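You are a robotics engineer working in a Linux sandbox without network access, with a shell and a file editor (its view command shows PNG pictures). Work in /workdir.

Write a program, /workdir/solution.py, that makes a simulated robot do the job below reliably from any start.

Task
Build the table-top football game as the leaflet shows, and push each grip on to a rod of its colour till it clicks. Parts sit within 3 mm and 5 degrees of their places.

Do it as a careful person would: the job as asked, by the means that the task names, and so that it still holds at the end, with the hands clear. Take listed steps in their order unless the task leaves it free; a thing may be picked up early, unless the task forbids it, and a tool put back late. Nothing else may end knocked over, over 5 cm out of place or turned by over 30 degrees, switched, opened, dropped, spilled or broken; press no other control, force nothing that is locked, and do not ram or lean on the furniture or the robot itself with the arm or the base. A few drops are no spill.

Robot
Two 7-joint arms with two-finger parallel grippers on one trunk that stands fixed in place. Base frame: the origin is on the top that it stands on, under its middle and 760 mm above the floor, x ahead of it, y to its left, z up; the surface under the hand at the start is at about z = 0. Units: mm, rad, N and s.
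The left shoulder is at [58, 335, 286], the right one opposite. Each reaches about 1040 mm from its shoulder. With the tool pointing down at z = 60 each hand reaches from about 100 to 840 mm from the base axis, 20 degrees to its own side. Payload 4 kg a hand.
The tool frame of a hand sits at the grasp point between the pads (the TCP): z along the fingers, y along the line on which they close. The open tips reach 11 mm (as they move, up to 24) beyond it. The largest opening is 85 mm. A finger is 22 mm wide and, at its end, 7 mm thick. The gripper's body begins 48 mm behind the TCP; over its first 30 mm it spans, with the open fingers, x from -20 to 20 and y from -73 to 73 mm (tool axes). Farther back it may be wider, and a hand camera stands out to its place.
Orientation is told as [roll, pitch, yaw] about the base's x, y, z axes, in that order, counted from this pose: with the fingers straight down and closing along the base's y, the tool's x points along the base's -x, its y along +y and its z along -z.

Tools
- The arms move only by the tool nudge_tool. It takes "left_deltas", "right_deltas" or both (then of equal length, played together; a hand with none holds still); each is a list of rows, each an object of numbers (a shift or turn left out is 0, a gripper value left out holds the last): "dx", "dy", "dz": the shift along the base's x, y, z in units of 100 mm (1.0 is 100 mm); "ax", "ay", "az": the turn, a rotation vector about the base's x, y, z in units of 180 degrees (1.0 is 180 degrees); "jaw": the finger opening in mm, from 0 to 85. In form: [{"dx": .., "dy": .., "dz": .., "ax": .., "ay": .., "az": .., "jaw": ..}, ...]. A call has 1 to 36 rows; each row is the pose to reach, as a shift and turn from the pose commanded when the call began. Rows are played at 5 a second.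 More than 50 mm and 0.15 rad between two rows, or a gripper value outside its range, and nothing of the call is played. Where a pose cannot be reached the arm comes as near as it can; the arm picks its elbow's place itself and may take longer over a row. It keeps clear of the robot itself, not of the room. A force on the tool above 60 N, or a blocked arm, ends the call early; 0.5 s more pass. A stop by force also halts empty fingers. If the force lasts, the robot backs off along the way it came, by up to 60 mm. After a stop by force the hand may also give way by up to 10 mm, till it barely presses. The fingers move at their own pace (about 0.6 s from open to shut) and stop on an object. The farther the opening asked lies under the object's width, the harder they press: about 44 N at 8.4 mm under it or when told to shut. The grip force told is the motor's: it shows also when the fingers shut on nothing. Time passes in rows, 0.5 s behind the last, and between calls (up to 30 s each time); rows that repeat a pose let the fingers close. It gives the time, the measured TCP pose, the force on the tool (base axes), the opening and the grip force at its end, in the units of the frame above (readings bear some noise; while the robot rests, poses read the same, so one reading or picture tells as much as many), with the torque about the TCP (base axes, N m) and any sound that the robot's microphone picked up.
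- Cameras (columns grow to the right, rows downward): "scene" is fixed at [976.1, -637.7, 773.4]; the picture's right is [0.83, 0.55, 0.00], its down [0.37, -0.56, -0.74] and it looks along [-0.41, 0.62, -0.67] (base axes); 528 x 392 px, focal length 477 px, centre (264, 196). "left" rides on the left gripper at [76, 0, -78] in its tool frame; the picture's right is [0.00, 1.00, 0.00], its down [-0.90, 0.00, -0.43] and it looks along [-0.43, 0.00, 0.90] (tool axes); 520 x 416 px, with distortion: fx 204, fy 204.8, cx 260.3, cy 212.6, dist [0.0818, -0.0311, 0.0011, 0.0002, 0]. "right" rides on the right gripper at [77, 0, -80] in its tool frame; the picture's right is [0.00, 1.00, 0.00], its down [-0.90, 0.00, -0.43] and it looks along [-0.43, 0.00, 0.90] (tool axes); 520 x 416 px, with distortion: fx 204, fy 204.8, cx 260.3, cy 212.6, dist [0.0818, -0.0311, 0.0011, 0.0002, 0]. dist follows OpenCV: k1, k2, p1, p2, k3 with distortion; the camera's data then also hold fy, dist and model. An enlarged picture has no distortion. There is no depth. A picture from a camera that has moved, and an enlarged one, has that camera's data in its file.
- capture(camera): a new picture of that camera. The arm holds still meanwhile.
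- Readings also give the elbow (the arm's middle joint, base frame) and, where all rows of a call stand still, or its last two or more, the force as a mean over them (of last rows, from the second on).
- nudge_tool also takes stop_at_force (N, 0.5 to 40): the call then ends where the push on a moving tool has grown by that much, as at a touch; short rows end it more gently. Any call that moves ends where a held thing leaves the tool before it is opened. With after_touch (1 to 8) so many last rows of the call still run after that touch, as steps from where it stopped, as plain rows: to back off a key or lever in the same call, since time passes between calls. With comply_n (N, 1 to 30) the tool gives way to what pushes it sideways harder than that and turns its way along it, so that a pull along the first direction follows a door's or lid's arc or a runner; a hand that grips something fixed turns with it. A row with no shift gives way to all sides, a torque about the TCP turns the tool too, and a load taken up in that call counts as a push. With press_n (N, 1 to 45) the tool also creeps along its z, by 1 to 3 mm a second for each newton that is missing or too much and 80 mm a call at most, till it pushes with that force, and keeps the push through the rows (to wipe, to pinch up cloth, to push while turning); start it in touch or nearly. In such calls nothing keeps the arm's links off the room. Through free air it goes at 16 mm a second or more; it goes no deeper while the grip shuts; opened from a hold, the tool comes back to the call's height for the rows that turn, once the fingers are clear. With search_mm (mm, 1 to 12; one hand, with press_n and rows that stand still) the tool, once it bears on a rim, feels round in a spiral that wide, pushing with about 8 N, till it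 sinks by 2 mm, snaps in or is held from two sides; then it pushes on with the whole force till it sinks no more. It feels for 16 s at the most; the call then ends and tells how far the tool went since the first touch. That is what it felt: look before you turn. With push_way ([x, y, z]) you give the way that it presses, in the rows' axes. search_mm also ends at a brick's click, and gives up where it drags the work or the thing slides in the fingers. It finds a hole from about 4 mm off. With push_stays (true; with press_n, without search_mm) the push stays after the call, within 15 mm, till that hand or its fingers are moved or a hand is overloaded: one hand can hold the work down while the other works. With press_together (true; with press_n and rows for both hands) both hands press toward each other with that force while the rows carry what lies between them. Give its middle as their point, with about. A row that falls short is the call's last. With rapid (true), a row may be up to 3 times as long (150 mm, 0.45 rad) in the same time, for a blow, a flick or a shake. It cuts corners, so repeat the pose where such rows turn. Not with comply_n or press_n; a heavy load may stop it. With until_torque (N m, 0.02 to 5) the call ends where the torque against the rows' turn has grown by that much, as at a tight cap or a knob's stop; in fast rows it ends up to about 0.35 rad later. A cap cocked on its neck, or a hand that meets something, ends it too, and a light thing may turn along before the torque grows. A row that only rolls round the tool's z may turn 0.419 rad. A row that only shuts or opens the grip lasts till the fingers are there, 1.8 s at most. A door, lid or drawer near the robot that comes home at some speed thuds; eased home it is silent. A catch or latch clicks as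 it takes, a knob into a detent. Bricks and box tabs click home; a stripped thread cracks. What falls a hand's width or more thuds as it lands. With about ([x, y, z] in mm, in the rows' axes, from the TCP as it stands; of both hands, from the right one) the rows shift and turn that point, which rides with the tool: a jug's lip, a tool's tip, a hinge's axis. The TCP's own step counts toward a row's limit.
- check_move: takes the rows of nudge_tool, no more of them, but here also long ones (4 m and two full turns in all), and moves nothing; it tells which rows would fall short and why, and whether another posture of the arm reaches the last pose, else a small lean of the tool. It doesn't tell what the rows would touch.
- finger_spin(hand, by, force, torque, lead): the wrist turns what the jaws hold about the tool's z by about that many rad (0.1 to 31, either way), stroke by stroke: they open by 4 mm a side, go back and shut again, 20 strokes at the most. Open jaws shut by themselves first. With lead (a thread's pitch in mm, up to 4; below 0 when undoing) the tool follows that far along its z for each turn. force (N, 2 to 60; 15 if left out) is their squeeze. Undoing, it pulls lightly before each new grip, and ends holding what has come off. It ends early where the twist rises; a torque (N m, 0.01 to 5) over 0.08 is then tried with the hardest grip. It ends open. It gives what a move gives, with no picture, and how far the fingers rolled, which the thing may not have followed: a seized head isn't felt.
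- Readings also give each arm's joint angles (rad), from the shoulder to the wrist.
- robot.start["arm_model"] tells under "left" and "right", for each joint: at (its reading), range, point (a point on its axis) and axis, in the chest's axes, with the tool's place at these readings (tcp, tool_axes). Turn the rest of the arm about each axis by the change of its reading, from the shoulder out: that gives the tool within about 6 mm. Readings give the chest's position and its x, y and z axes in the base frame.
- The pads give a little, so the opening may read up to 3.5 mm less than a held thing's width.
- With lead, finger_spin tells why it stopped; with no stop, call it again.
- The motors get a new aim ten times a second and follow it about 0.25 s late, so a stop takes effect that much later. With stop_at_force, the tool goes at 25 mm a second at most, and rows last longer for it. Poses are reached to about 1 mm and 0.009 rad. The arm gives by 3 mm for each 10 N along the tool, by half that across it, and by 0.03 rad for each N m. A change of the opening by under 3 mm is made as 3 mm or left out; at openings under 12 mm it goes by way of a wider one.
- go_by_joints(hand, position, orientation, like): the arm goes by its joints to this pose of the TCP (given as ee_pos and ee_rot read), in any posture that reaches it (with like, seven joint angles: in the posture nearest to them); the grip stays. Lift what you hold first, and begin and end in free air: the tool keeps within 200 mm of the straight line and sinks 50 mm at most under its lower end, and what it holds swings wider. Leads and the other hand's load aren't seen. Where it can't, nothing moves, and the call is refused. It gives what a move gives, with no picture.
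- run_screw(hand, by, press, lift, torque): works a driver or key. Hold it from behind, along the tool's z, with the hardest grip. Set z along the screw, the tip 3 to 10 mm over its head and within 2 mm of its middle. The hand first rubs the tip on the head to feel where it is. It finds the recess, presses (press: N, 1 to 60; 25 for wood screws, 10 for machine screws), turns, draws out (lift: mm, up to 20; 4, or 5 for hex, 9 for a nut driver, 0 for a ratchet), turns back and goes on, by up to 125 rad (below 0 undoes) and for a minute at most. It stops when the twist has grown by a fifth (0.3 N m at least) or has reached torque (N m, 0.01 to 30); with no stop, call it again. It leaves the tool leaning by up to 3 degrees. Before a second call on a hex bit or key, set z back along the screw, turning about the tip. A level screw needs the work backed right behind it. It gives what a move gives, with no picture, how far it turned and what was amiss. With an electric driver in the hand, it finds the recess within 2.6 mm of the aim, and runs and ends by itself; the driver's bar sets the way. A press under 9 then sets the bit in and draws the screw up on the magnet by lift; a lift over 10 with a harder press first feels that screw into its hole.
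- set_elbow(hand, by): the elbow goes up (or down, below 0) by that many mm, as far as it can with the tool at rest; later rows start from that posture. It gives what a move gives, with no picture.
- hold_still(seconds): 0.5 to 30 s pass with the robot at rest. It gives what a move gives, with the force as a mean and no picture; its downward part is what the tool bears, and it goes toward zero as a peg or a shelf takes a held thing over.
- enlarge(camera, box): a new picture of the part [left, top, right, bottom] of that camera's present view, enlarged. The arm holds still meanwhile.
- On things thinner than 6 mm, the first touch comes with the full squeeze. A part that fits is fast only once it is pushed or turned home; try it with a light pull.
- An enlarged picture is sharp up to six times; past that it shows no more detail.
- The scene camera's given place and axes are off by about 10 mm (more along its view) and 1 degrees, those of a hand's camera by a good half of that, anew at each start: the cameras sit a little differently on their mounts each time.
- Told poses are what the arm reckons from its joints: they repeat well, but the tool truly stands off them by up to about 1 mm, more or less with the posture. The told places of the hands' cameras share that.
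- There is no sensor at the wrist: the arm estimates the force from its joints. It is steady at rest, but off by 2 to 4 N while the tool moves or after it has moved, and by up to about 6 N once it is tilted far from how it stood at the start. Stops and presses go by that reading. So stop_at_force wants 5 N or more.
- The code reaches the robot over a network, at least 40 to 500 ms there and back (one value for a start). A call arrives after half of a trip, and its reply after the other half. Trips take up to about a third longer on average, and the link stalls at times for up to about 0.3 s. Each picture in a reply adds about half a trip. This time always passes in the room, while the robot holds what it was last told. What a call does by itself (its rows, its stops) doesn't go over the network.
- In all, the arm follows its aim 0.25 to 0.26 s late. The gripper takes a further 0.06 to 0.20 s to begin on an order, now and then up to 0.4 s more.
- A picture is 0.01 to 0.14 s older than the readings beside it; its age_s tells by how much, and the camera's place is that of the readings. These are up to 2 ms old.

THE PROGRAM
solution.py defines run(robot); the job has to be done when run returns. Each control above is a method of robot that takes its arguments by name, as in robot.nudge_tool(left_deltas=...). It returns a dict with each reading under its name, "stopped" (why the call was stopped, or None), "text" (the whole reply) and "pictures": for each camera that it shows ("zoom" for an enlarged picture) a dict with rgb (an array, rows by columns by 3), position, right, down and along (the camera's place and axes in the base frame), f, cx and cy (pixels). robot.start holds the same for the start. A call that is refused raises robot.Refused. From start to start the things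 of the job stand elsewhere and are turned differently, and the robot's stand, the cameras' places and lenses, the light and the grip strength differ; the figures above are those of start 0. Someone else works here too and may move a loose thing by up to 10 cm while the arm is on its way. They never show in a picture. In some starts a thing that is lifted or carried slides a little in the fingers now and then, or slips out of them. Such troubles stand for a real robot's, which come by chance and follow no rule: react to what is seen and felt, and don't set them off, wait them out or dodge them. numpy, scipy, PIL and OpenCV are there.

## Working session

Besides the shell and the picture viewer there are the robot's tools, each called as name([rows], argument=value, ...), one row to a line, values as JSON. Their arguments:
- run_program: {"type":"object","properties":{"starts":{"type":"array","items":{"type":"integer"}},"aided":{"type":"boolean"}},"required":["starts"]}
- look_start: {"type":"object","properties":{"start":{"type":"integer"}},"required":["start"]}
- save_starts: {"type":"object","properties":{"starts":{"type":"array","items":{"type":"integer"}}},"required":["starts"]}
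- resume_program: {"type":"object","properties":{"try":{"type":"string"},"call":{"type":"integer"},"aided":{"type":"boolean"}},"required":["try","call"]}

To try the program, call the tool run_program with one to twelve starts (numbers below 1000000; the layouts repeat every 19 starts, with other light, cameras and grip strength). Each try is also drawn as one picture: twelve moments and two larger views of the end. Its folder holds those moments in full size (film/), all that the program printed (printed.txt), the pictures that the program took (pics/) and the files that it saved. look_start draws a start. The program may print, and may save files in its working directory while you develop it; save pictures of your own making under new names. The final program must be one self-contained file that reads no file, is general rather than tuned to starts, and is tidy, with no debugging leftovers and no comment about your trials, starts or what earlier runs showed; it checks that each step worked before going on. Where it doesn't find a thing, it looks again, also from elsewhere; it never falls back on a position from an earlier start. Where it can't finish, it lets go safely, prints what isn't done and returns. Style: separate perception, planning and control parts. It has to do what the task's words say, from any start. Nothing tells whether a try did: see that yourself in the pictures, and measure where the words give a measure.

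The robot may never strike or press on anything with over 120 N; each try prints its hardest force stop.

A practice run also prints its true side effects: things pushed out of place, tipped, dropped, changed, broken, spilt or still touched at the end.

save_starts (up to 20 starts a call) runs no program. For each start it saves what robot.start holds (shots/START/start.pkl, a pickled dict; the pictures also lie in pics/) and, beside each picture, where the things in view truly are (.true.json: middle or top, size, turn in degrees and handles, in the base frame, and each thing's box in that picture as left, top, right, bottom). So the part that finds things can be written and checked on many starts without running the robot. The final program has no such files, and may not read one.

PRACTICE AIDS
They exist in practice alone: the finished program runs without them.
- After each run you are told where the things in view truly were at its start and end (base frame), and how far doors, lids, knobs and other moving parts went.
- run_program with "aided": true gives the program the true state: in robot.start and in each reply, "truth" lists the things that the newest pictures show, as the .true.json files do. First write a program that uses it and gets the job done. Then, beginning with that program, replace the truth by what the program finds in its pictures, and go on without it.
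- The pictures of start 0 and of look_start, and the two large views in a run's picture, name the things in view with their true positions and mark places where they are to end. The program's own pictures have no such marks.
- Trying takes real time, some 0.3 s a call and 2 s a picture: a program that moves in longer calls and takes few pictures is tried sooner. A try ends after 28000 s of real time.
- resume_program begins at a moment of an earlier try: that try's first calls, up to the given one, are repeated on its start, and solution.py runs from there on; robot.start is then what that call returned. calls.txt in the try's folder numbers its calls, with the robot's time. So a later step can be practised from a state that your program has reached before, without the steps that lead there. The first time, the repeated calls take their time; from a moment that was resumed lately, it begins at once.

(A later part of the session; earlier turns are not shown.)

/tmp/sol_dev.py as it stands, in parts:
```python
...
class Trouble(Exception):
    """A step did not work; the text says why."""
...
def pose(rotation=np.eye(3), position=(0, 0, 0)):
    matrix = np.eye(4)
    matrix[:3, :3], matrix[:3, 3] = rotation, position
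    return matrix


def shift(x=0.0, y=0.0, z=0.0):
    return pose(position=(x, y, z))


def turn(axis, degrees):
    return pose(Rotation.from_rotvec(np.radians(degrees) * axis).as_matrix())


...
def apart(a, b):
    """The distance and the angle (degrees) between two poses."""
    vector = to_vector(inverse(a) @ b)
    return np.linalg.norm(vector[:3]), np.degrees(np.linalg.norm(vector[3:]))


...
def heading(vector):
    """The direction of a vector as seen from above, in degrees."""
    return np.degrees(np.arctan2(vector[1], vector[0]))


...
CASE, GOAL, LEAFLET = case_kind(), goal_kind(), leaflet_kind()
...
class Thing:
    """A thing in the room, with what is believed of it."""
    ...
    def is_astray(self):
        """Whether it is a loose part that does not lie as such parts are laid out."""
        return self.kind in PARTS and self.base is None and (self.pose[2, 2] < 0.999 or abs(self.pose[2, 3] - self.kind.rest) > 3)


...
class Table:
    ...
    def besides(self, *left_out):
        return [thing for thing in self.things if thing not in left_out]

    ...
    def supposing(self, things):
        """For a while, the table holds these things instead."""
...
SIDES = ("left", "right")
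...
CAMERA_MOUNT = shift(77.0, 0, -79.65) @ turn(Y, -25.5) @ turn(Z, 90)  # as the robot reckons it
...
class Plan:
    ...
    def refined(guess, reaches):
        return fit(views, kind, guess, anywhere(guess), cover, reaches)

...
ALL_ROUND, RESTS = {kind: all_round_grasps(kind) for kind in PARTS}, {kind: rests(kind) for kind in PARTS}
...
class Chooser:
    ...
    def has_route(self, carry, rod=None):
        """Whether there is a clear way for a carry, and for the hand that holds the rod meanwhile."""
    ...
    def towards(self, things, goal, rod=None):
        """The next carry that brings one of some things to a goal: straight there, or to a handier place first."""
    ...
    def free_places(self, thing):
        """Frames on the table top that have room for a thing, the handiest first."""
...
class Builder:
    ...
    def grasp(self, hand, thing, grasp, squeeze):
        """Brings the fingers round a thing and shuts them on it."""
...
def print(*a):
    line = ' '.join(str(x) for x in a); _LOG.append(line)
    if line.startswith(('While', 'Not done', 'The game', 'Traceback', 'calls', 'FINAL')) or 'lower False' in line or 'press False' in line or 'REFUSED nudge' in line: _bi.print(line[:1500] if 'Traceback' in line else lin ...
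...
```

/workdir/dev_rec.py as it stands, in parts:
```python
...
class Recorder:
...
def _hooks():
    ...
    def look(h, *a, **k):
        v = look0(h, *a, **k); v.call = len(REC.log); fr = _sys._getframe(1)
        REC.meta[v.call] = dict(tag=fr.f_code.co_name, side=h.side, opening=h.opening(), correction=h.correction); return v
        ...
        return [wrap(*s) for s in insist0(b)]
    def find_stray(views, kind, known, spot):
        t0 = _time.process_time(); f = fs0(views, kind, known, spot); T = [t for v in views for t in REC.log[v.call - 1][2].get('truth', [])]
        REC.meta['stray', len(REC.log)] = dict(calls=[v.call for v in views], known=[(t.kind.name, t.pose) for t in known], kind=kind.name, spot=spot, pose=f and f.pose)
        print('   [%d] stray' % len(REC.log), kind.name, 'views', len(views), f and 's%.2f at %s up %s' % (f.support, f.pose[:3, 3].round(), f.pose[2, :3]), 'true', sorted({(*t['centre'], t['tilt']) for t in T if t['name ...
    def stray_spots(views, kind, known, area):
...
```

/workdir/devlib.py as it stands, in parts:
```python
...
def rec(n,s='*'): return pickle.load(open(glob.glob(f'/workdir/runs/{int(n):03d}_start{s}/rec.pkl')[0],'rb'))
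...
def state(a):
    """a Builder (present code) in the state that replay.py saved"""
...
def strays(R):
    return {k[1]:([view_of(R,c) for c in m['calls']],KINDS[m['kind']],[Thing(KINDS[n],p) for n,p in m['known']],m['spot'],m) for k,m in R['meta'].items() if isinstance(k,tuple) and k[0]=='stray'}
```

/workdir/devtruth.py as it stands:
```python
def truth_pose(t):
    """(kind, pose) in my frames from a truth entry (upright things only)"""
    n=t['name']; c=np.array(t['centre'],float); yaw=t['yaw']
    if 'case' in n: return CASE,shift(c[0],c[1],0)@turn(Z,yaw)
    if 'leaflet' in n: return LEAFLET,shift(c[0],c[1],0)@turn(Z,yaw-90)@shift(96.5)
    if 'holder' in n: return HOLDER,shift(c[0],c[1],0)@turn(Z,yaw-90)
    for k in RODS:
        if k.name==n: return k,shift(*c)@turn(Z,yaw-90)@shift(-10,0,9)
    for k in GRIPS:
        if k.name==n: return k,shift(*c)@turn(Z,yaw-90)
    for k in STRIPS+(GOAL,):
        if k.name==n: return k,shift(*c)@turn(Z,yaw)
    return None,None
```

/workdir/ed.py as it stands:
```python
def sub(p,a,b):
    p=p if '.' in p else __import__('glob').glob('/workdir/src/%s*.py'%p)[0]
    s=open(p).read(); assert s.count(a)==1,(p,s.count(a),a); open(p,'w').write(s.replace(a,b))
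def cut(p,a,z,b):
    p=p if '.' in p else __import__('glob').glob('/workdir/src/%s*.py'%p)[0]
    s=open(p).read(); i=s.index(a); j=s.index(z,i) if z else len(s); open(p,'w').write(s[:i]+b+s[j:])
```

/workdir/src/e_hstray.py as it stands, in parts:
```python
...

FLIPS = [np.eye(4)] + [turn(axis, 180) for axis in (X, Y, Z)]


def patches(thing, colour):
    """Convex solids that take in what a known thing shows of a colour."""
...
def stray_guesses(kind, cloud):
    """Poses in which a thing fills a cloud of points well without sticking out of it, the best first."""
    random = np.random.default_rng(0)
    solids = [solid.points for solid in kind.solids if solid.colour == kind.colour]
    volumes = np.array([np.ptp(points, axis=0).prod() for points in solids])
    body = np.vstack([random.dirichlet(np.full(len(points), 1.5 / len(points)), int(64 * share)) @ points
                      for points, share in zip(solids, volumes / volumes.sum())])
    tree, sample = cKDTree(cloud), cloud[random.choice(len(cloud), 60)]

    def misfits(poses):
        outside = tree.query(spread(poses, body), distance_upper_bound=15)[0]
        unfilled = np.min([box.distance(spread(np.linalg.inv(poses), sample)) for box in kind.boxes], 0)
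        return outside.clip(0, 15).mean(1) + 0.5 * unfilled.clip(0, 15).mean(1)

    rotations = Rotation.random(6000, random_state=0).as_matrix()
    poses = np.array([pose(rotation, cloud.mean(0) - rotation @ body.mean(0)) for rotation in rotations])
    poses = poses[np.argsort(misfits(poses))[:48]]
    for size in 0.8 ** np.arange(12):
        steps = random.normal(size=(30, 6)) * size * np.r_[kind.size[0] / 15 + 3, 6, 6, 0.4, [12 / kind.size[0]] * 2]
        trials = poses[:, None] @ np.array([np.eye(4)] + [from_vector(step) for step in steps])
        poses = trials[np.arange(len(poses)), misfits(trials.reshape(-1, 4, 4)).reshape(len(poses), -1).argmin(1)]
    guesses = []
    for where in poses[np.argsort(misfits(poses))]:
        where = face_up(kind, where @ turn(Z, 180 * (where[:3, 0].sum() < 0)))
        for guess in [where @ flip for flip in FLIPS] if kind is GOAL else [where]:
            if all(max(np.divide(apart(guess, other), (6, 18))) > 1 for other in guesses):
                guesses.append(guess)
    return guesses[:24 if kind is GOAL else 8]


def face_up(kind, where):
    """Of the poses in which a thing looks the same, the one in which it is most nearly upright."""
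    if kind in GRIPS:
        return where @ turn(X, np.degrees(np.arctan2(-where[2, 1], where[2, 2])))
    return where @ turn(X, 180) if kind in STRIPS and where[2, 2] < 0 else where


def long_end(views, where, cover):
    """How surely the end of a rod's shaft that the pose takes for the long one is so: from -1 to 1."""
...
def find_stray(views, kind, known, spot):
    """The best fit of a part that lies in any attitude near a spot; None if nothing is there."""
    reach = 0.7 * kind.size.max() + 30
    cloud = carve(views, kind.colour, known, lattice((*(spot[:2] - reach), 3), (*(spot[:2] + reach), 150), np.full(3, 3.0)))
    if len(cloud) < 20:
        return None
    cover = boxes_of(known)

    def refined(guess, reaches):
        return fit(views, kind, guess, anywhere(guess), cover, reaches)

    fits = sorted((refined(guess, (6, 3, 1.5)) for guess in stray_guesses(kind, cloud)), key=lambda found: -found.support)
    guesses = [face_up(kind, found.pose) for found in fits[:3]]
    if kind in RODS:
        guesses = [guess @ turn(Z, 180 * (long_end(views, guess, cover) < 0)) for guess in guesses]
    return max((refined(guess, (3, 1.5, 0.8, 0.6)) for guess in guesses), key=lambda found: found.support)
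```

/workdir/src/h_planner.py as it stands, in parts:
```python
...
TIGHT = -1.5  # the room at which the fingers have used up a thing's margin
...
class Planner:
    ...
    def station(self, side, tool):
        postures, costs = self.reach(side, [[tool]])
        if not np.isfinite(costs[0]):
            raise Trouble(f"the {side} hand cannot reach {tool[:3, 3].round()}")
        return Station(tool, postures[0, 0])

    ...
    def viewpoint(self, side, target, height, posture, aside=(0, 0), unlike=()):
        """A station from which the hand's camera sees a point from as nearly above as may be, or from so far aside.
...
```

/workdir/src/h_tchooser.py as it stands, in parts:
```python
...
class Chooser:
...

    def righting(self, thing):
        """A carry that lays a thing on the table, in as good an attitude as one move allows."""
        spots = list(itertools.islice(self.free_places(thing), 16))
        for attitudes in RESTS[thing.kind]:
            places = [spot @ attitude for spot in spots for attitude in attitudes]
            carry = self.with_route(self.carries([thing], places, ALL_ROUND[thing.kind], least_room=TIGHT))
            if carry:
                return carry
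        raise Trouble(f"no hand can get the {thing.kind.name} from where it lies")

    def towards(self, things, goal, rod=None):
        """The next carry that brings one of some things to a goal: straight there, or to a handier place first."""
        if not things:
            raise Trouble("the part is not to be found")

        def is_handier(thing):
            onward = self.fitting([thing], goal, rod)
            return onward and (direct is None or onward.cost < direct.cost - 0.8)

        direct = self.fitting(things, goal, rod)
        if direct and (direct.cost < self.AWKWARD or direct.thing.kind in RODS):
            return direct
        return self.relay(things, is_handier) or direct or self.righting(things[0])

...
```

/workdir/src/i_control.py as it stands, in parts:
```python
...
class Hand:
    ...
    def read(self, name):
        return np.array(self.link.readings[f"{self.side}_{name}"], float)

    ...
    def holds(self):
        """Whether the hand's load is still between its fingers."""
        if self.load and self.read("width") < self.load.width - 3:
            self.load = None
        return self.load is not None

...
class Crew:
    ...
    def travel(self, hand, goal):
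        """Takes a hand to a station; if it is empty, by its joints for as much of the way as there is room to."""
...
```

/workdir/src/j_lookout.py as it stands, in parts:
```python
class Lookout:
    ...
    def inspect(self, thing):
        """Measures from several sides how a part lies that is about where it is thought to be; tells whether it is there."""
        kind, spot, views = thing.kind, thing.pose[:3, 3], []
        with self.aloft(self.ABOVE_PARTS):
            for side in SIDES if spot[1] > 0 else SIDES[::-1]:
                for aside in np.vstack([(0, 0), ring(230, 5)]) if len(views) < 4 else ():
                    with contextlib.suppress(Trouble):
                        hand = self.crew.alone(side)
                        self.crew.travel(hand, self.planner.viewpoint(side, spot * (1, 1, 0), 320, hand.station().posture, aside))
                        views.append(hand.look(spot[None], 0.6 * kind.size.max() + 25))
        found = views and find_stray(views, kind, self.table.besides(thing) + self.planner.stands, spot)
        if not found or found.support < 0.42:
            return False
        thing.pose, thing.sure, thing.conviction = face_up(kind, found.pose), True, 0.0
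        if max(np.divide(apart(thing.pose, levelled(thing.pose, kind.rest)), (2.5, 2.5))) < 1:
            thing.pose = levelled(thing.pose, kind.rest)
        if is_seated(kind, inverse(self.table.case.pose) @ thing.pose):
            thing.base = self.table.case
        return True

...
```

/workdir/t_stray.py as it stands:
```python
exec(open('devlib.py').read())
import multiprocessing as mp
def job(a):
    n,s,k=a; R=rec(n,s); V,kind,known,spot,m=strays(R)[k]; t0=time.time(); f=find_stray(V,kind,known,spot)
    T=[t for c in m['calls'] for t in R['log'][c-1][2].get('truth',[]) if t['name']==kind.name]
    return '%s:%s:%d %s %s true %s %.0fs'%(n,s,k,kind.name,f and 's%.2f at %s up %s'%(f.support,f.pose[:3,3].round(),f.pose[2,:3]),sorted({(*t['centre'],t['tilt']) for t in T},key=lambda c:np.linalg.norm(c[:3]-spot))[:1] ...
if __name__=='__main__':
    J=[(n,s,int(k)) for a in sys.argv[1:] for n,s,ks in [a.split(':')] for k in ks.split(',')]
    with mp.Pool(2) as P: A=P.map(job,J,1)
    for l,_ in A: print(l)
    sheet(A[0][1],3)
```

View /workdir/v/a.png

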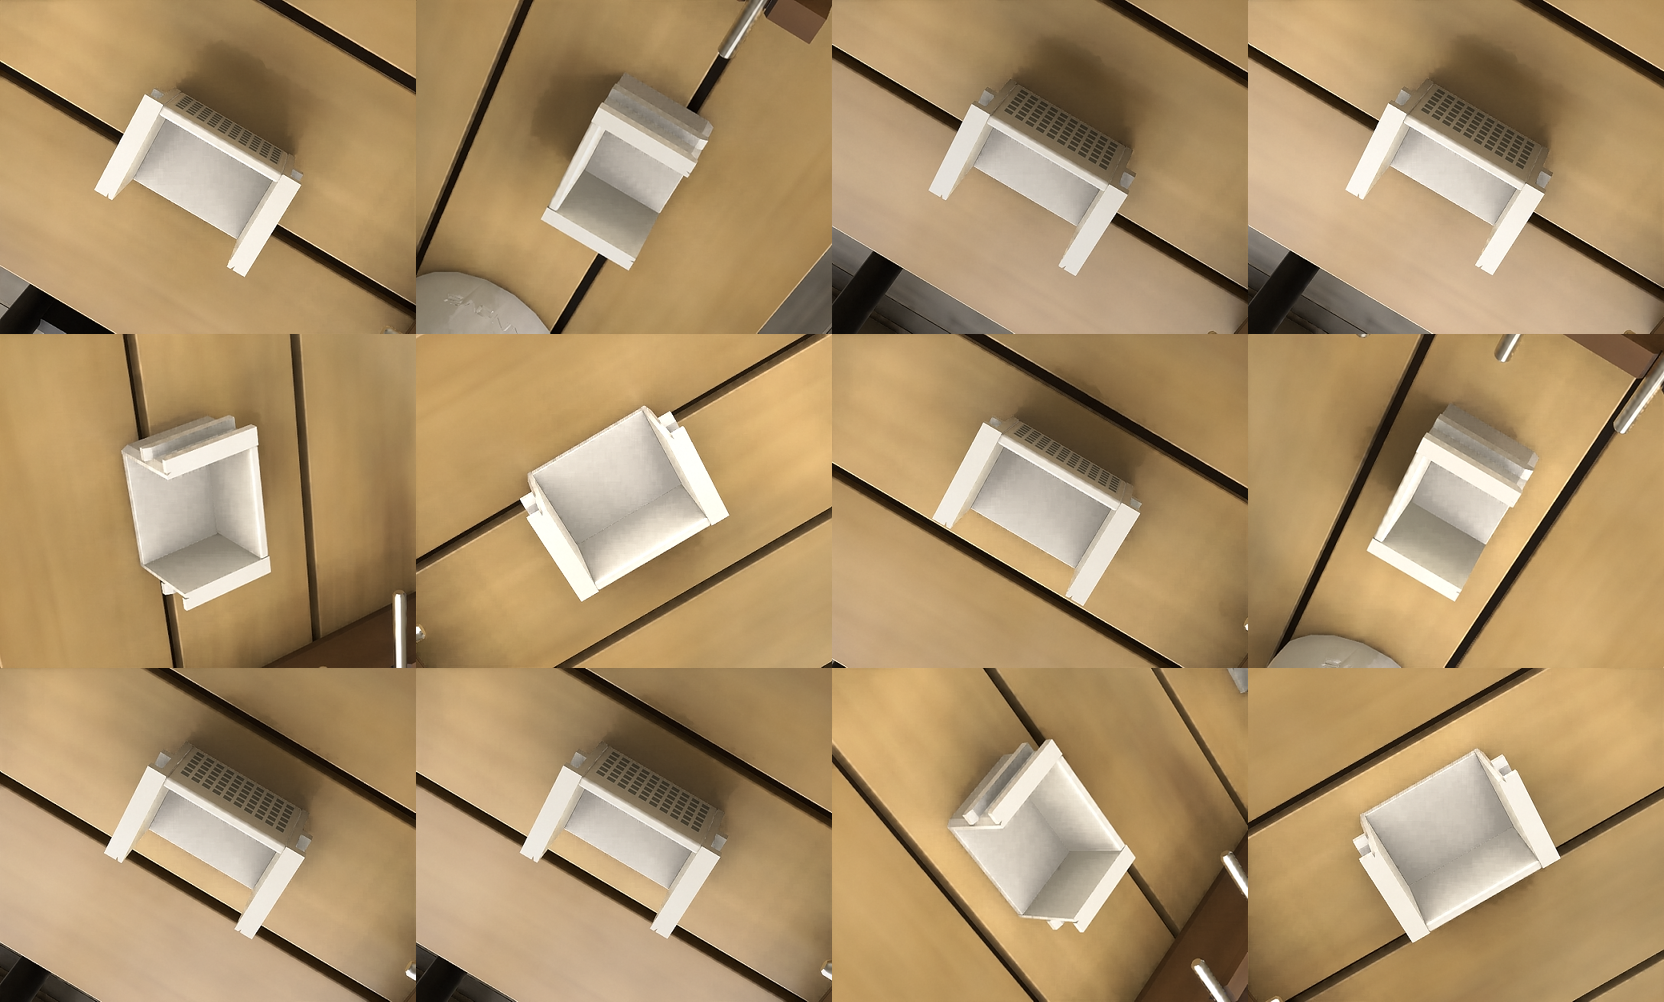

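```bash
cd /workdir && export OMP_NUM_THREADS=1 && cat > /tmp/e3.py <<'EOF'
exec(open('/workdir/ed.py').read())
cut('e_hs', '''    guesses = []
    for where in poses[np.argsort''', 'def face_up', '''    guesses = []
    for where in poses[np.argsort(misfits(poses))]:
        where = face_up(kind, where @ turn(Z, 180 * (where[:3, 0].sum() < 0)))
        for guess in look_alikes(where, not guesses) if kind is GOAL else [where]:
            if all(max(np.divide(apart(guess, other), (6, 18))) > 1 for other in guesses):
                guesses.append(guess)
    return guesses[:28 if kind is GOAL else 8]


def look_alikes(where, level_too):
    """The poses of a goal that fill about the same space as one, and if asked those in which it rests on a face there."""
    frame = shift(*where[:3, 3]) @ turn(Z, heading(where[:3, 1]) + 90)
    resting = [frame @ turn(Z, spin) @ turn(Y, tip) for spin in (0, 180) for tip in range(0, 360, 90) if level_too]
    return resting + [where] + [where @ turn(axis, 180) for axis in (X, Y, Z)]


''')
sub('e_hs', '''FLIPS = [np.eye(4)] + [turn(axis, 180) for axis in (X, Y, Z)]


''', '''
''')
sub('e_hs', '''def find_stray(views, kind, known, spot):
    """The best fit of a part that lies in any attitude near a spot; None if nothing is there."""
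    reach = 0.7 * kind.size.max() + 30
''', '''def find_stray(views, kind, known, expected):
    """The best fit of a part that lies in any attitude near where it is expected; None if nothing is there."""
    spot, reach = expected[:3, 3], 0.7 * kind.size.max() + 30
''')
sub('e_hs', 'for guess in stray_guesses(kind, cloud))', 'for guess in [expected] + stray_guesses(kind, cloud))')
sub('j_l', 'self.table.besides(thing) + self.planner.stands, spot)', 'self.table.besides(thing) + self.planner.stands, thing.pose)')
sub('j_l', '''                        self.crew.travel(hand, self.planner.viewpoint(side, spot * (1, 1, 0), 320, hand.station().posture, aside))
                        views.append(hand.look(spot[None], 0.6 * kind.size.max() + 25))
''', '''                        station = self.planner.viewpoint(side, spot * (1, 1, 0), 320, hand.station().posture, aside)
                        if all(np.linalg.norm((station.tool @ CAMERA_MOUNT)[:3, 3] - view.eye) > 70 for view in views):
                            self.crew.travel(hand, station)
                            views.append(hand.look(spot[None], 0.6 * kind.size.max() + 25))
''')
sub('dev_rec.py', 'def find_stray(views, kind, known, spot):\n        t0 = _time.process_time(); f = fs0(views, kind, known, spot);', 'def find_stray(views, kind, known, expected):\n        spot = expected[:3, 3]; t0 = _time.process_time(); f = fs0(views, kind, known, expected);')
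sub('dev_rec.py', 'spot=spot, pose', 'spot=spot, expected=expected, pose')
sub('t_stray.py', 'find_stray(V,kind,known,spot)', "find_stray(V,kind,known,shift(*spot))")
EOF
python3 /tmp/e3.py && sed -n 1,8p src/e_hstray.py && timeout 560 python3 t_stray.py 30:47:217,281,374,511,603,752,833,958,1085,130,187
```

```text
# ---- Finding a part that has fallen, however it lies -------------------------------------


def patches(thing, colour):
    """Convex solids that take in what a known thing shows of a colour."""
    if thing.kind is CASE and colour in ("red", "blue"):
        return [apply(thing.pose @ turn(Z, 180 * (colour == "red")), corners((107, 140), (-34, 34), [FLOOR_Z]))]
    return [box.corners() for box in thing.boxes()] if thing.kind is LEAFLET or thing.kind.colour == colour else []
30:47:217 goal s0.55 at [ 225. -354.   16.] up [-1.    0.   -0.02] true [(224.0, -353.0, 17.0, 90)] 30s
30:47:281 goal s0.58 at [ 224. -354.   16.] up [-1.   -0.   -0.01] true [(224.0, -353.0, 17.0, 90)] 37s
30:47:374 goal s0.60 at [ 225. -353.   16.] up [-1.    0.   -0.01] true [(224.0, -352.0, 17.0, 90)] 39s
30:47:511 goal s0.63 at [ 225. -353.   16.] up [-1. -0. -0.] true [(224.0, -352.0, 17.0, 90)] 30s
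30:47:603 goal s0.60 at [ 221. -353.   16.] up [-1.   -0.   -0.01] true [(220.0, -352.0, 17.0, 90)] 31s
30:47:752 goal s0.38 at [ 226. -327.   17.] up [-1.   -0.05 -0.03] true [(225.0, -325.0, 17.0, 90)] 28s
30:47:833 goal s0.40 at [ 226. -326.   16.] up [-1.    0.    0.01] true [(225.0, -325.0, 17.0, 90)] 30s
30:47:958 goal s0.67 at [ 226. -326.   16.] up [-1.   -0.   -0.01] true [(225.0, -325.0, 17.0, 90)] 31s
30:47:1085 goal s0.53 at [ 226. -326.   16.] up [-1.    0.01  0.01] true [(225.0, -325.0, 17.0, 90)] 29s
30:47:130 goal s0.57 at [467. -21.  32.] up [-0. -0. -1.] true [(466.0, -20.0, 33.0, 180)] 24s
30:47:187 goal s0.57 at [ 201. -275.   19.] up [-0.01 -0.01 -1.  ] true [(200.0, -274.0, 21.0, 180)] 29s
```

```bash
cd /workdir && export OMP_NUM_THREADS=1 && python3 t_stray.py 30:47:752,958
```

```text
30:47:752 goal s0.38 at [ 226. -327.   17.] up [-1.   -0.05 -0.03] true [(225.0, -325.0, 17.0, 90)] 30s
30:47:958 goal s0.67 at [ 226. -326.   16.] up [-1.   -0.   -0.01] true [(225.0, -325.0, 17.0, 90)] 30s
```

View /workdir/v/a.png

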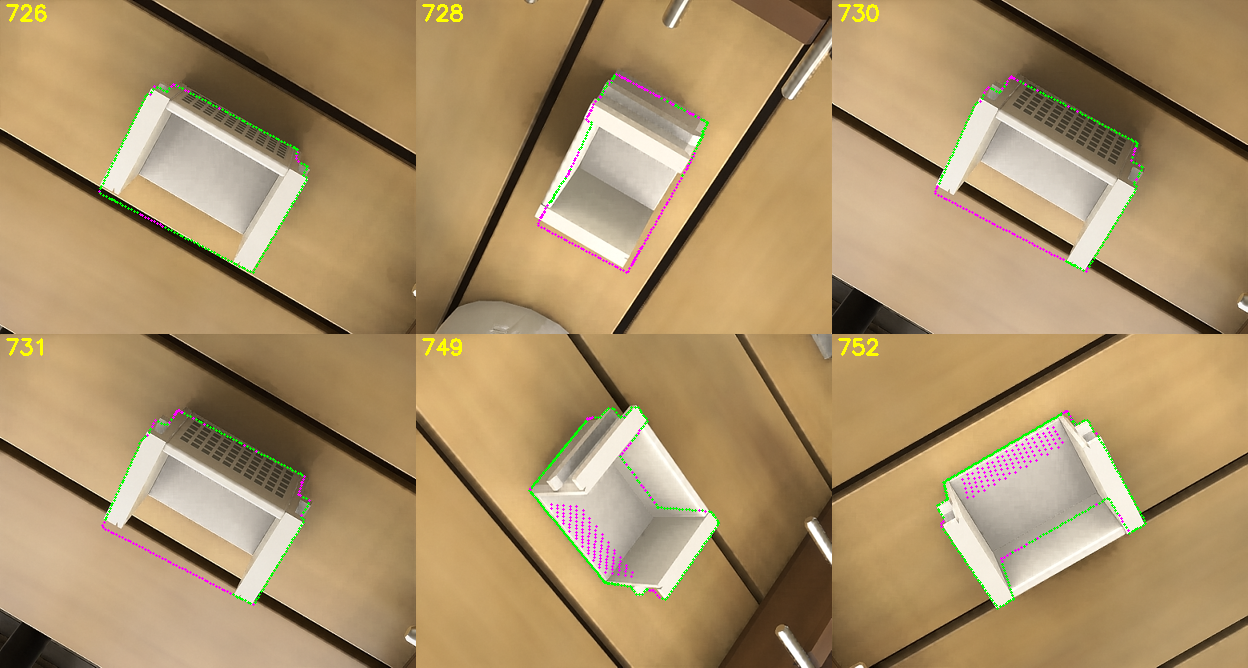

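```bash
cd /workdir && export OMP_NUM_THREADS=1 && cat > /tmp/e4.py <<'EOF'
exec(open('/workdir/ed.py').read())
cut('e_hs', '''        for guess in look_alikes(where, not guesses)''', 'def face_up', '''        if all(max(np.divide(apart(where, other), (6, 18))) > 1 for other in guesses):
            guesses.append(where)
    return guesses[:8]


def look_alikes(where):
    """The other poses of a goal that fill about the same space as one, and those in which it rests on a face there."""
    frame = shift(*where[:3, 3]) @ turn(Z, heading(where[:3, 1]) + 90)
    resting = [frame @ turn(Z, spin) @ turn(Y, tip) for spin in (0, 180) for tip in range(0, 360, 90)]
    return resting * (abs(where[2, 1]) < 0.5) + [where @ turn(axis, 180) for axis in (X, Y, Z)] + [where @ turn(Y, 90), where @ turn(Y, -90)]


''')
sub('e_hs', '''    fits = sorted((refined(guess, (6, 3, 1.5)) for guess in [expected] + stray_guesses(kind, cloud)), key=lambda found: -found.support)
    guesses = [face_up(kind, found.pose) for found in fits[:3]]
''', '''    def ranked(fits, guesses):
        return sorted(fits + [refined(guess, (6, 3, 1.5)) for guess in guesses], key=lambda found: -found.support)

    fits = ranked([], [expected] + stray_guesses(kind, cloud))
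    for _ in range(2 * (kind is GOAL)):
        fits = ranked(fits, look_alikes(fits[0].pose))
    guesses = [face_up(kind, found.pose) for found in fits[:3]]
''')
EOF
python3 /tmp/e4.py && timeout 560 python3 t_stray.py 30:47:217,281,374,511,603,752,833,958,1085,130,187
```

```text
multiprocessing.pool.RemoteTraceback: 
"""
Traceback (most recent call last):
  File "/workdir/t_stray.py", line 4, in job
    n,s,k=a; R=rec(n,s); V,kind,known,spot,m=strays(R)[k]; t0=time.time(); f=find_stray(V,kind,known,shift(*spot))
                                                                             ~~~~~~~~~~^^^^^^^^^^^^^^^^^^^^^^^^^^^
  File "/workdir/src/e_hstray.py", line 108, in find_stray
    fits = ranked(fits, look_alikes(fits[0].pose))
                        ~~~~~~~~~~~^^^^^^^^^^^^^^
  File "/workdir/src/e_hstray.py", line 71, in look_alikes
    return resting * (abs(where[2, 1]) < 0.5) + [where @ turn(axis, 180) for axis in (X, Y, Z)] + [where @ turn(Y, 90), where @ turn(Y, -90)]
           ~~~~~~~~^~~~~~~~~~~~~~~~~~~~~~~~~~
TypeError: can't multiply sequence by non-int of type 'numpy.bool'
"""

The above exception was the direct cause of the following exception:

Traceback (most recent call last):
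  File "/workdir/t_stray.py", line 9, in <module>
    with mp.Pool(2) as P: A=P.map(job,J,1)
                            ~~~~~^^^^^^^^^
TypeError: can't multiply sequence by non-int of type 'numpy.bool'
```

```bash
cd /workdir && export OMP_NUM_THREADS=1 && cat replay.py && cat > /tmp/s2.py <<'EOF'
exec(open('devlib.py').read())
B=state('30:47:130'); P=B.planner; C=B.chooser; T=B.table
R=rec(30,47); S=strays(R)
g=Thing(GOAL,S[695][4]['pose']); T.things=[t for t in T.things if not (t.kind is GOAL and t.is_astray())]+[g]
for side in SIDES:
    H=list(C.holds(side,g,ALL_ROUND[GOAL])); print(side,len(H))
    seen=set()
    for gr,_ in H:
        k=(gr.width,tuple(gr.tool[:3,2].round(2)))
        if k not in seen: seen.add(k); print('   ',k,round(gr.cost,1))
EOF
python3 /tmp/s2.py
```

```text
"""replay(run, start, until) -> namespace with the Builder stopped before call until+1 (code of that run)"""
import glob,pickle,cv2,numpy as np,io,contextlib,sys
class Stop(BaseException): pass
class Fake:
    replaying=True
    class Refused(Exception): pass
    def __init__(s,R,until): s.R=R; s.start=R['start']; s.k=0; s.until=until
    def __getattr__(s,name):
        def call(**kw):
            if s.k>=min(s.until,len(s.R['log'])): raise Stop
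            n,k0,r=s.R['log'][s.k]; s.k+=1
            if n!=name: print('DIVERGED at',s.k,n,name,file=sys.stderr); raise Stop
            if isinstance(r,str): raise s.Refused(r)
            r=dict(r)
            if 'pictures' in r: r['pictures']={k:{**p,'rgb':cv2.imdecode(np.frombuffer(p['rgb'],np.uint8),1)} for k,p in r['pictures'].items()}
            return r
        return call
def plain(B,N):
    """state in a form that can be loaded under other code"""
    T=B.table; ix={id(t):i for i,t in enumerate(T.things)}
    return dict(things=[(t.kind.name,t.pose,ix.get(id(t.base))) for t in T.things],outline=T.outline,start=B.crew.link.robot.start,readings={k:v for k,v in B.crew.link.readings.items() if k!='pictures'},
      hands={s:dict(tool=h.tool,correction=h.correction,load=h.load and (ix.get(id(h.load.thing)),)+tuple(h.load[1:])) for s,h in B.crew.hands.items()})
if __name__=='__main__':
    n,s,until=map(int,sys.argv[1].split(':')); d=glob.glob(f'runs/{n:03d}_start{s}')[0]; R=pickle.load(open(d+'/rec.pkl','rb'))
    N={'__name__':'sol'}; exec(compile(open(d+'/solution.py').read(),'sol','exec'),N); F=Fake(R,until); N['REC']=N['Recorder'](F); B=N['Builder'](N['REC'])
    try:
        with contextlib.redirect_stdout(io.StringIO()): B.build()
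    except Stop: pass
    pickle.dump(plain(B,N),open(f'v/state_{n}_{s}_{until}.pkl','wb')); print('saved at',F.k)
saved at 130
left 26
    (64, (np.float64(0.97), np.float64(0.0), np.float64(-0.26))) 0.6
    (64, (np.float64(0.87), np.float64(0.0), np.float64(-0.5))) 1.2
    (64, (np.float64(1.0), np.float64(0.0), np.float64(0.0))) 0.4
right 18
    (64, (np.float64(0.5), np.float64(0.0), np.float64(0.87))) 2.8
    (64, (np.float64(0.71), np.float64(0.0), np.float64(0.71))) 2.0
```

```bash
cd /workdir && export OMP_NUM_THREADS=1 && cat > /tmp/e5.py <<'EOF'
exec(open('/workdir/ed.py').read())
sub('e_hs', '''for spin in (0, 180) for tip in range(0, 360, 90)]
    return resting * (abs(where[2, 1]) < 0.5) + [where''', '''for spin in (0, 180) for tip in range(0, 360, 90) if abs(where[2, 1]) < 0.5]
    return resting + [where''')
cut('h_tc', '    def righting(', '    def towards(', '''    def layings(self, thing, attitudes):
        """Carries with a clear way that lay a thing on the table in one of some attitudes, each in another pose."""
        places, done = [spot @ attitude for spot in itertools.islice(self.free_places(thing), 16) for attitude in attitudes], []
        carries = itertools.islice(self.carries([thing], places, ALL_ROUND[thing.kind], least_room=TIGHT), 300)
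        for carry in itertools.islice((carry for carry in carries if not any(carry.goal is place for place in done)), 16):
            if self.has_route(carry):
                done.append(carry.goal)
                yield carry

    def righting(self, thing):
        """A carry that lays a thing on the table in as good an attitude as one move allows; a goal so that the next can better that."""
        groups, makeshift = RESTS[thing.kind], None
        for rank, attitudes in enumerate(groups):
            for carry in self.layings(thing, attitudes):
                stand_in, makeshift = Thing(thing.kind, carry.goal), makeshift or carry
                with self.table.supposing(self.table.besides(thing) + [stand_in]):
                    if rank == 0 or thing.kind is not GOAL or any(self.layings(stand_in, groups[rank - 1])):
                        return carry
        if makeshift is None:
            raise Trouble(f"no hand can get the {thing.kind.name} from where it lies")
        return makeshift

''')
EOF
python3 /tmp/e5.py && timeout 500 python3 t_stray.py 30:47:217,281,374,511,603,752,833,958,1085,130,187
```

```text
30:47:217 goal s0.55 at [ 225. -354.   16.] up [-1.    0.   -0.02] true [(224.0, -353.0, 17.0, 90)] 47s
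30:47:281 goal s0.58 at [ 224. -354.   16.] up [-1.   -0.   -0.01] true [(224.0, -353.0, 17.0, 90)] 45s
30:47:374 goal s0.60 at [ 225. -353.   16.] up [-1.    0.   -0.01] true [(224.0, -352.0, 17.0, 90)] 40s
30:47:511 goal s0.63 at [ 225. -353.   16.] up [-1. -0. -0.] true [(224.0, -352.0, 17.0, 90)] 44s
30:47:603 goal s0.60 at [ 221. -353.   16.] up [-1.   -0.   -0.01] true [(220.0, -352.0, 17.0, 90)] 34s
30:47:752 goal s0.69 at [ 226. -326.   16.] up [-1.   -0.   -0.01] true [(225.0, -325.0, 17.0, 90)] 41s
30:47:833 goal s0.62 at [ 226. -326.   16.] up [-1.   -0.   -0.01] true [(225.0, -325.0, 17.0, 90)] 37s
30:47:958 goal s0.67 at [ 226. -326.   16.] up [-1.   -0.   -0.01] true [(225.0, -325.0, 17.0, 90)] 42s
30:47:1085 goal s0.27 at [ 227. -327.   25.] up [-0.72  0.68 -0.11] true [(225.0, -325.0, 17.0, 90)] 25s
30:47:130 goal s0.57 at [467. -21.  32.] up [-0. -0. -1.] true [(466.0, -20.0, 33.0, 180)] 36s
30:47:187 goal s0.57 at [ 201. -275.   19.] up [-0.   -0.01 -1.  ] true [(200.0, -274.0, 21.0, 180)] 35s
```

```bash
cd /workdir && export OMP_NUM_THREADS=1 && cat > /tmp/s2.py <<'EOF'
exec(open('devlib.py').read())
B=state('30:47:130'); P=B.planner; C=B.chooser; T=B.table
R=rec(30,47); S=strays(R)
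for k in (695,130):
    g=Thing(GOAL,S[k][4]['pose']); T.things=[t for t in T.things if not (t.kind is GOAL and t.is_astray())]+[g]
    while g.is_astray():
        t=time.time(); c=C.righting(g); print(k,c.side,round(c.cost,1),c.goal[:3,3].round(),c.goal[2,:3],'lean',np.degrees(np.arccos([-(p@c.grasp.tool)[2,2] for p in (g.pose,c.goal)])),'%.0fs'%(time.time()-t),flush=True); g.pose=c.goal
EOF
timeout 500 python3 /tmp/s2.py
```

```text
695 left 0.9 [ 200. -325.   17.] [-1.  0.  0.] lean [0.54 0.  ] 18s
695 right 5.1 [ 225. -325.   21.] [0. 0. 1.] lean [45. 45.] 5s
130 left 0.3 [650. 150.  21.] [ 0.  0. -1.] lean [0.22 0.  ] 43s
130 left 5.6 [400. 425.  17.] [-1.  0.  0.] lean [30. 60.] 10s
130 left 4.2 [400. 425.  20.] [0. 0. 1.] lean [45. 45.] 3s
```

```bash
cd /workdir && export OMP_NUM_THREADS=1 && cat > /tmp/e6.py <<'EOF'
exec(open('/workdir/ed.py').read())
sub('e_hs', '''    fits = ranked([], [expected] + stray_guesses(kind, cloud))
    for _ in range(2 * (kind is GOAL)):
        fits = ranked(fits, look_alikes(fits[0].pose))
''', '''    guesses = stray_guesses(kind, cloud)
    fits = ranked([], [expected] + guesses)
    if kind is GOAL:
        fits = ranked(fits, look_alikes(guesses[0]))
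        fits = ranked(fits, look_alikes(fits[0].pose))
''')
EOF
python3 /tmp/e6.py; grep -v "best_from\|check_case\|refind_case\|mount\|  stock\|check_load\|check_rod" runs/030_start44/log.txt | cut -c1-200 | head -90
```

```text
== making room round the case call 51 t 125
  took left cost 2.2 lean 24 open +14 width 15.7 to [425. 200.   8.]
  lower True [ 0.59  0.16 -0.41] [-0.4  0.1  3.1]
== fitting the goal call 79 t 213
  took left cost 1.0 lean 12 open +14 width 54.8 to [ 576. -127.   33.]
  lower True [ 0.46  0.08 -0.36] [-0.8  0.6  1.8]
   95 sits         goal             s0.73 v0.96 d[ 0.5  0.7 -0.8  0.   0.2 -0.1] err(0.4 1.3 0.3|-0.1)
== fitting the goal call 95 t 252
  took left cost 0.4 lean 0 open +14 width 54.8 to [577. 178.  33.]
  lower True [ 0.09 -0.01  1.06] [-0.4  1.7  2.2]
  111 sits         goal             s0.82 v0.96 d[-0.4 -0.3  0.7 -0.  -0.4 -0.1] err(-0.5 -1.1 0.0|-0.1)
== fitting the red defence rod call 111 t 286
  took right cost 0.3 lean 0 open +14 width 11.9 to [577. -65.  50.]
While fitting the red defence rod: CHAOS drop at [ 582. -136.  170.].
   [189] stray side rail views 6 s0.77 at [749. 113.   7.] up [-0.    0.02  1.  ] true [(747.0, 113.0, 6.0, 0)] 8s
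  189 spots red defence rod [array([ 482., -184.,   16.])]
   [205] stray red defence rod views 6 s0.73 at [ 479. -192.    6.] up [0.   1.   0.04] true [(491.0, -187.0, 6.0, 90)] 7s
== fitting the red defence rod call 205 t 526
While fitting the red defence rod: no hand can get the red defence rod from where it lies.
   [268] stray side rail views 6 s0.77 at [749. 113.   7.] up [-0.   -0.01  1.  ] true [(747.0, 113.0, 6.0, 0)] 9s
  268 spots red defence rod [array([ 482., -184.,   14.])]
   [284] stray red defence rod views 6 s0.73 at [ 479. -192.    7.] up [0.   1.   0.05] true [(491.0, -187.0, 6.0, 90)] 6s
== fitting the red defence rod call 284 t 763
While fitting the red defence rod: no hand can get the red defence rod from where it lies.
  331 spots red defence rod [array([ 476., -184.,   13.])]
   [346] stray red defence rod views 6 s0.78 at [ 479. -192.    6.] up [-0.    1.    0.02] true [(491.0, -187.0, 6.0, 90)] 7s
== fitting the red defence rod call 346 t 938
  took left cost 3.3 lean 1 open +14 width 5.7 to [576. -64.  49.]
  lower True [ 0.29 -0.1  -0.74] [-0.6  0.6  0.1]
== fitting the red attack rod call 365 t 994
  took right cost 0.2 lean 0 open +14 width 11.9 to [576.  55.  50.]
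While fitting the red attack rod: CHAOS drop at [585.  61. 158.].
   [445] stray side rail views 6 s0.74 at [749. 113.   7.] up [-0.    0.01  1.  ] true [(747.0, 113.0, 6.0, 0)] 8s
  445 spots red attack rod [array([579.,  55.,  53.])]
   [462] stray red attack rod views 6 s0.68 at [578.  55.  50.] up [0.   0.02 1.  ] true [(587.0, 55.0, 40.0, 90)] 8s
== fitting the blue attack rod call 462 t 1239
  took right cost 0.2 lean 0 open +14 width 11.9 to [576.  -3.  49.]
While fitting the blue attack rod: CHAOS drop at [542. -98. 170.].
  526 spots blue attack rod [array([ 556., -100.,   67.])]
   [542] stray blue attack rod views 6 s0.70 at [555. -99.  65.] up [0.45 0.08 0.89] true [(542.0, -102.0, 61.0, 63)] 10s
== fitting the blue attack rod call 542 t 1434
  took right cost 1.0 lean 13 open +14 width 5.7 to [575.  -3.  49.]
  lower True [-0.21  0.14 -0.51] [-0.6 -2.6  1. ]
== fitting the blue defence rod call 556 t 1480
  took right cost 0.4 lean 0 open +14 width 11.9 to [576. 117.  49.]
  lower True [-0.06  0.13  0.07] [ 1.8 -1.6  1.4]
== checking the rods call 571 t 1509
== fitting the side rail call 582 t 1529
   [585 nudge_tool] stopped in row 20 (left hand): the force on the tool changed by as much as was asked; the commanded pose now lies on the row's line, as far along as the tool got | stopped in row 2
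While fitting the side rail: the fingers did not get hold of the side rail.
   [650] stray side rail views 6 s0.82 at [569. 258.   6.] up [0.   0.01 1.  ] true [(567.0, 258.0, 6.0, 0)] 10s
== checking the rods call 650 t 1696
== fitting the side rail call 656 t 1710
  took left cost 0.3 lean 0 open +14 width 15.9 to [657.  25.  61.]
  lower False [ 0.22  0.25 40.19] [-1.  -0.2 -1.8]
  lower True [ 0.19 -0.18 -1.24] [-2.3  1.4  1.1]
  681 sits         side rail        s0.83 v0.86 d[-0.6 -0.3 -0.2  0.   0.   0.1] err(0.5 1.0 0.6|0.1)
== fitting the side rail call 681 t 1766
  took right cost 2.1 lean 24 open +14 width 15.9 to [497.  25.  60.]
While fitting the side rail: CHAOS drop at [704.  24. 147.].
  747 spots side rail [array([695.,  88.,  27.]), array([572., 336.,  31.]), array([704., 394.,  43.])]
   [763] stray side rail views 6 s0.74 at [701. 115.   8.] up [-0.    1.    0.01] true [(699.0, 115.0, 8.0, 90)] 8s
== gathering fallen parts call 763 t 1973
  took left cost 6.8 lean 0 open +14 width 11.9 to [375. 350.  10.]
  lower True [-0.11  0.36  1.4 ] [-3.   3.5  7.8]
   [804] stray side rail views 6 s0.78 at [375. 342.   5.] up [0.   0.02 1.  ] true [(374.0, 342.0, 6.0, 0)] 8s
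== fitting the side rail call 804 t 2081
  took left cost 0.3 lean 0 open +14 width 15.9 to [495.  26.  60.]
  lower True [-0.32  0.55 -0.8 ] [-0.8  1.7 -0.7]
  821 sits         side rail        s0.81 v0.85 d[-0.7 -0.3  0.1 -0.  -0.   0. ] err(0.2 -1.2 0.4|0.0)
== fitting the blue end bar call 821 t 2123
  took left cost 0.1 lean 0 open +14 width 15.9 to [576. 169.  72.]
While fitting the blue end bar: CHAOS drop at [592. 120. 174.].
  880 spots blue end bar [array([595., 104.,  75.])]
   [896] stray blue end bar views 6 s0.87 at [585. 106.  72.] up [0.   0.03 1.  ] true [(584.0, 106.0, 72.0, 0)] 6s
== gathering fallen parts call 896 t 2296
  took left cost 0.1 lean 2 open +14 width 15.9 to [650. 275.   6.]
  lower True [-0.28 -0.65  0.67] [-3.3  1.5  4.8]
== fitting the blue end bar call 908 t 2332
  took left cost 0.0 lean 0 open +14 width 15.9 to [576. 169.  71.]
  lower True [-0.21  0.01 -0.1 ] [-0.9  0.3  0.7]
  925 sits         blue end bar     s0.94 v0.84 d[-0.3 -0.4 -0.1  0.  -0.  -0.1] err(-1.0 0.1 -0.0|-0.1)
== fitting the red end bar call 925 t 2360
  took left cost 0.6 lean 0 open +14 width 15.9 to [ 576. -118.   73.]
  lower True [ 0.05  0.58 -0.36] [-1.6 -0.1  1.1]
  942 sits         red end bar      s0.94 v0.84 d[ 0.7  0.  -0.6 -0.  -0.   0.1] err(-1.3 0.9 0.3|0.1)
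== pushing a grip on to the red defence rod call 942 t 2390
  took right cost 1.3 lean 0 open +14 width 15.7 to [703. -65.  50.]
While pushing a grip on to the red defence rod: CHAOS drop at [494. 145. 137.].
   [1025] stray red grip views 6 s0.71 at [472. 139.   8.] up [ 0.01 -0.16  0.99] true [(470.0, 139.0, 9.0, 90)] 2s
```

```bash
cd /workdir && grep -v "best_from\|check_case\|refind_case\|mount\|  stock\|check_load" runs/030_start39/log.txt | cut -c1-190 | head -100
```

```text
== making room round the case call 54 t 135
  took right cost 0.2 lean 0 open +14 width 15.6 to [650. -25.   8.]
  lower True [ 0.46 -0.08 -0.56] [-0.9  0.4  1.5]
== fitting the goal call 70 t 189
  took left cost 0.7 lean 0 open +14 width 54.7 to [ 473. -127.   33.]
  lower True [-0.11 -0.3   0.01] [-0.2  0.5  0.4]
   91 sits         goal             s0.70 v0.96 d[ 0.5  0.5 -0.5  0.1 -0.3  0.1] err(0.3 0.5 -0.5|0.0)
== fitting the goal call 91 t 244
  took right cost 0.6 lean 12 open +14 width 55.3 to [475. 178.  32.]
While fitting the goal: CHAOS drop at [411. 180. 165.].
  156 spots goal [array([328., 205.,  22.]), array([294., 175.,  21.]), array([322., 200.,  74.])]
   [171] stray goal views 6 s0.63 at [308. 199.  16.] up [-1.   -0.01  0.02] true [(308.0, 198.0, 17.0, 90)] 29s
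== gathering fallen parts call 171 t 473
While gathering fallen parts: no hand can get the goal from where it lies.
  219 spots goal [array([319., 196.,  18.]), array([287., 180.,  27.]), array([ 566., -341.,  100.])]
   [234] stray goal views 6 s0.59 at [308. 199.  16.] up [-1.   -0.    0.01] true [(308.0, 198.0, 17.0, 90)] 17s
== gathering fallen parts call 234 t 668
  took left cost 7.1 lean 30 open +6 width 63.9 to [225. 325.  20.]
  lower True [-0.07  0.35 -0.53] [-0.2 -2.9  3.3]
== fitting the goal call 247 t 720
  took right cost 0.4 lean 0 open +14 width 54.7 to [472. 178.  32.]
  lower True [0.11 0.19 0.52] [ 0.3 -0.5  2.5]
  269 sits         goal             s0.84 v0.96 d[ 0.6 -0.4  0.3 -0.   0.1 -0. ] err(0.9 2.2 0.3|0.1)
== fitting the red defence rod call 269 t 781
  took right cost 0.3 lean 0 open +14 width 12.1 to [473. -65.  50.]
  lower True [ 0.41  0.3  -0.46] [ 0.  -1.2  0.6]
  286 check_rod    red defence rod  s0.76 v0.89 d[ 0.3  0.4 -0.1  0.   0.  -0.1] err(-1.8 0.0 0.4|0.1)
== fitting the red attack rod call 286 t 818
  took right cost 0.4 lean 0 open +14 width 12.1 to [474.  56.  49.]
  lower True [-0.15  0.01 -1.78] [ 0.3 -0.5 -0.5]
  302 check_rod    red attack rod   s0.69 v0.90 d[-0.3  0.3 -0.1  0.1 -0.  -0.1] err(3.2 -0.8 -0.1|180.0)
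== fitting the blue attack rod call 302 t 855
  took right cost 0.1 lean 0 open +14 width 12.1 to [472.  -4.  49.]
  lower True [ 0.43 -0.36 -0.8 ] [-0.4  0.   0. ]
  316 check_rod    blue attack rod  s0.78 v0.90 d[-0.1  0.4 -0.1  0.1 -0.  -0.1] err(1.2 -0.2 0.3|0.1)
== fitting the blue defence rod call 316 t 890
  took right cost 0.4 lean 0 open +14 width 12.1 to [473. 116.  49.]
While fitting the blue defence rod: CHAOS drop at [454.  68. 170.].
  376 spots blue defence rod [array([481.,  80.,  58.])]
   [392] stray blue defence rod views 6 s0.68 at [477.  81.  57.] up [-0.   -0.02  1.  ] true [(466.0, 81.0, 48.0, 90)] 7s
== making room round the case call 392 t 1071
  took left cost 1.1 lean 12 open +9 width 15.6 to [ 325. -175.    8.]
  lower True [ 0.29 -0.38  0.46] [-0.5  1.   3.1]
== fitting the blue defence rod call 404 t 1119
  took left cost 1.3 lean 29 open +14 width 5.6 to [473. 115.  49.]
  lower True [-0.47 -0.44 -0.34] [ 0.6  0.6 -0.3]
  420 check_rod    blue defence rod s0.81 v0.89 d[ 0.3 -0.4  0.  -0.1 -0.   0. ] err(-0.2 -0.3 -0.0|0.0)
== checking the rods call 420 t 1164
  423 check_rod    red defence rod  s0.71 v0.82 d[ 0.1  0.3 -0.1 -0.6  0.   0.1] err(-0.0 -0.9 0.3|0.1)
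  424 check_rod    red attack rod   s0.63 v0.90 d[ 0.3  0.3 -0.1  0.6 -0.  -0. ] err(-0.5 0.0 0.1|180.0)
  425 check_rod    blue defence rod s0.71 v0.89 d[-0.  -0.6 -0.  -0.7 -0.  -0. ] err(-0.3 -0.4 0.0|0.0)
  426 check_rod    blue attack rod  s0.75 v0.89 d[-0.3  0.4 -0.   0.5  0.   0. ] err(-1.0 0.7 0.3|0.1)
== fitting the side rail call 426 t 1168
  took left cost 0.2 lean 0 open +14 width 16.0 to [556.  25.  60.]
While fitting the side rail: CHAOS drop at [603.  63. 209.].
   [504] stray side rail views 6 s0.45 at [573. 106.   7.] up [0.01 0.97 0.25] true [(573.0, 97.0, 6.0, 180)] 10s
== gathering fallen parts call 504 t 1354
While gathering fallen parts: the fingers did not get hold of the side rail.
   [576] stray side rail views 6 s0.55 at [578.  97.   8.] up [-0.02 -0.04  1.  ] true [(577.0, 97.0, 6.0, 180)] 8s
== making room round the case call 576 t 1539
While making room round the case: the side rail cannot be got out from where it lies.
  lower True [ 0.22  0.24 -1.47] [0.6 0.5 0.7]
== making room round the case call 637 t 1698
While making room round the case: the side rail cannot be got out from where it lies.
  lower True [ 0.79 -0.03 -1.18] [-0.6  0.3 -0.3]
== making room round the case call 698 t 1849
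While making room round the case: the side rail cannot be got out from where it lies.
  lower True [ 0.19  0.46 -1.23] [-0.5  0.5  0.5]
== making room round the case call 759 t 1998
While making room round the case: the side rail cannot be got out from where it lies.
   [769 nudge_tool] stopped in row 3 (left hand): the force on the tool changed by as much as was asked; the commanded pose now lies on the row's line, as far along as the tool got | stopped
  lower False [-0.11  0.14 12.12] [-0.5  0.3 -2. ]
  lower True [-0.22  0.01 -1.66] [-0.6  0.7 -0.5]
== checking the rods call 818 t 2130
  822 check_rod    red defence rod  s0.77 v0.89 d[-0.1  0.4 -0.1  0.5 -0.  -0. ] err(-0.5 -0.5 0.6|0.1)
  823 check_rod    red attack rod   s0.64 v0.91 d[-0.6  0.3  0.   0.8 -0.   0. ] err(0.6 -0.4 0.0|-179.9)
  824 check_rod    blue defence rod s0.78 v0.77 d[ 0.4 -0.8  0.1  0.   0.   0. ] err(-0.4 -0.9 -0.3|0.1)
  825 check_rod    blue attack rod  s0.76 v0.90 d[ 0.9 -0.1 -0.1 -1.   0.   0.2] err(0.3 -0.2 0.3|0.3)
== fitting the side rail call 825 t 2145
  took right cost 0.2 lean 0 open +14 width 16.0 to [555.  25.  60.]
  lower True [-0.43 -0.19 -1.29] [0.1 1.6 0.7]
  848 sits         side rail        s0.80 v0.87 d[-0.6  0.2 -0.2 -0.  -0.   0.1] err(-2.3 -1.5 -0.2|0.2 tilt 180)
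== fitting the side rail call 848 t 2202
  took left cost 0.2 lean 0 open +14 width 16.0 to [393.  26.  60.]
  lower True [-0.15  0.13 -0.36] [-0.6  0.1 -1. ]
  869 sits         side rail        s0.69 v0.85 d[ 0.2  0.   0.3  0.  -0.  -0. ] err(0.8 -0.2 0.7|-0.0)
== fitting the blue end bar call 869 t 2251
  took left cost 0.1 lean 0 open +14 width 16.0 to [475. 168.  72.]
   [882 nudge_tool] stopped in row 3 (left hand): the force on the tool changed by as much as was asked; the commanded pose now lies on the row's line, as far along as the tool got | stopped
  lower False [ 1.1   0.2  28.79] [-0.2  0.  -0.9]
  lower True [-0.27 -0.11  0.28] [-0.5  0.5  0.6]
  895 sits         blue end bar     s0.95 v0.85 d[-0.1 -0.3  0.2  0.  -0.   0.3] err(-0.9 0.3 -0.1|0.4)
== fitting the red end bar call 895 t 2303
  took left cost 0.1 lean 0 open +14 width 16.0 to [ 475. -118.   73.]
While fitting the red end bar: CHAOS drop at [534.   8. 166.].
  957 spots red end bar [array([506., -19.,  70.])]
   [973] stray red end bar views 6 s0.78 at [498. -25.  63.] up [0.49 0.87 0.01] true [(500.0, -26.0, 63.0, 90)] 5s
== gathering fallen parts call 973 t 2478
  took left cost 3.9 lean 30 open +14 width 12.1 to [350. 300.  10.]
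  lower True [-0.15  0.3  -1.51] [1.1 1.6 0. ]
```

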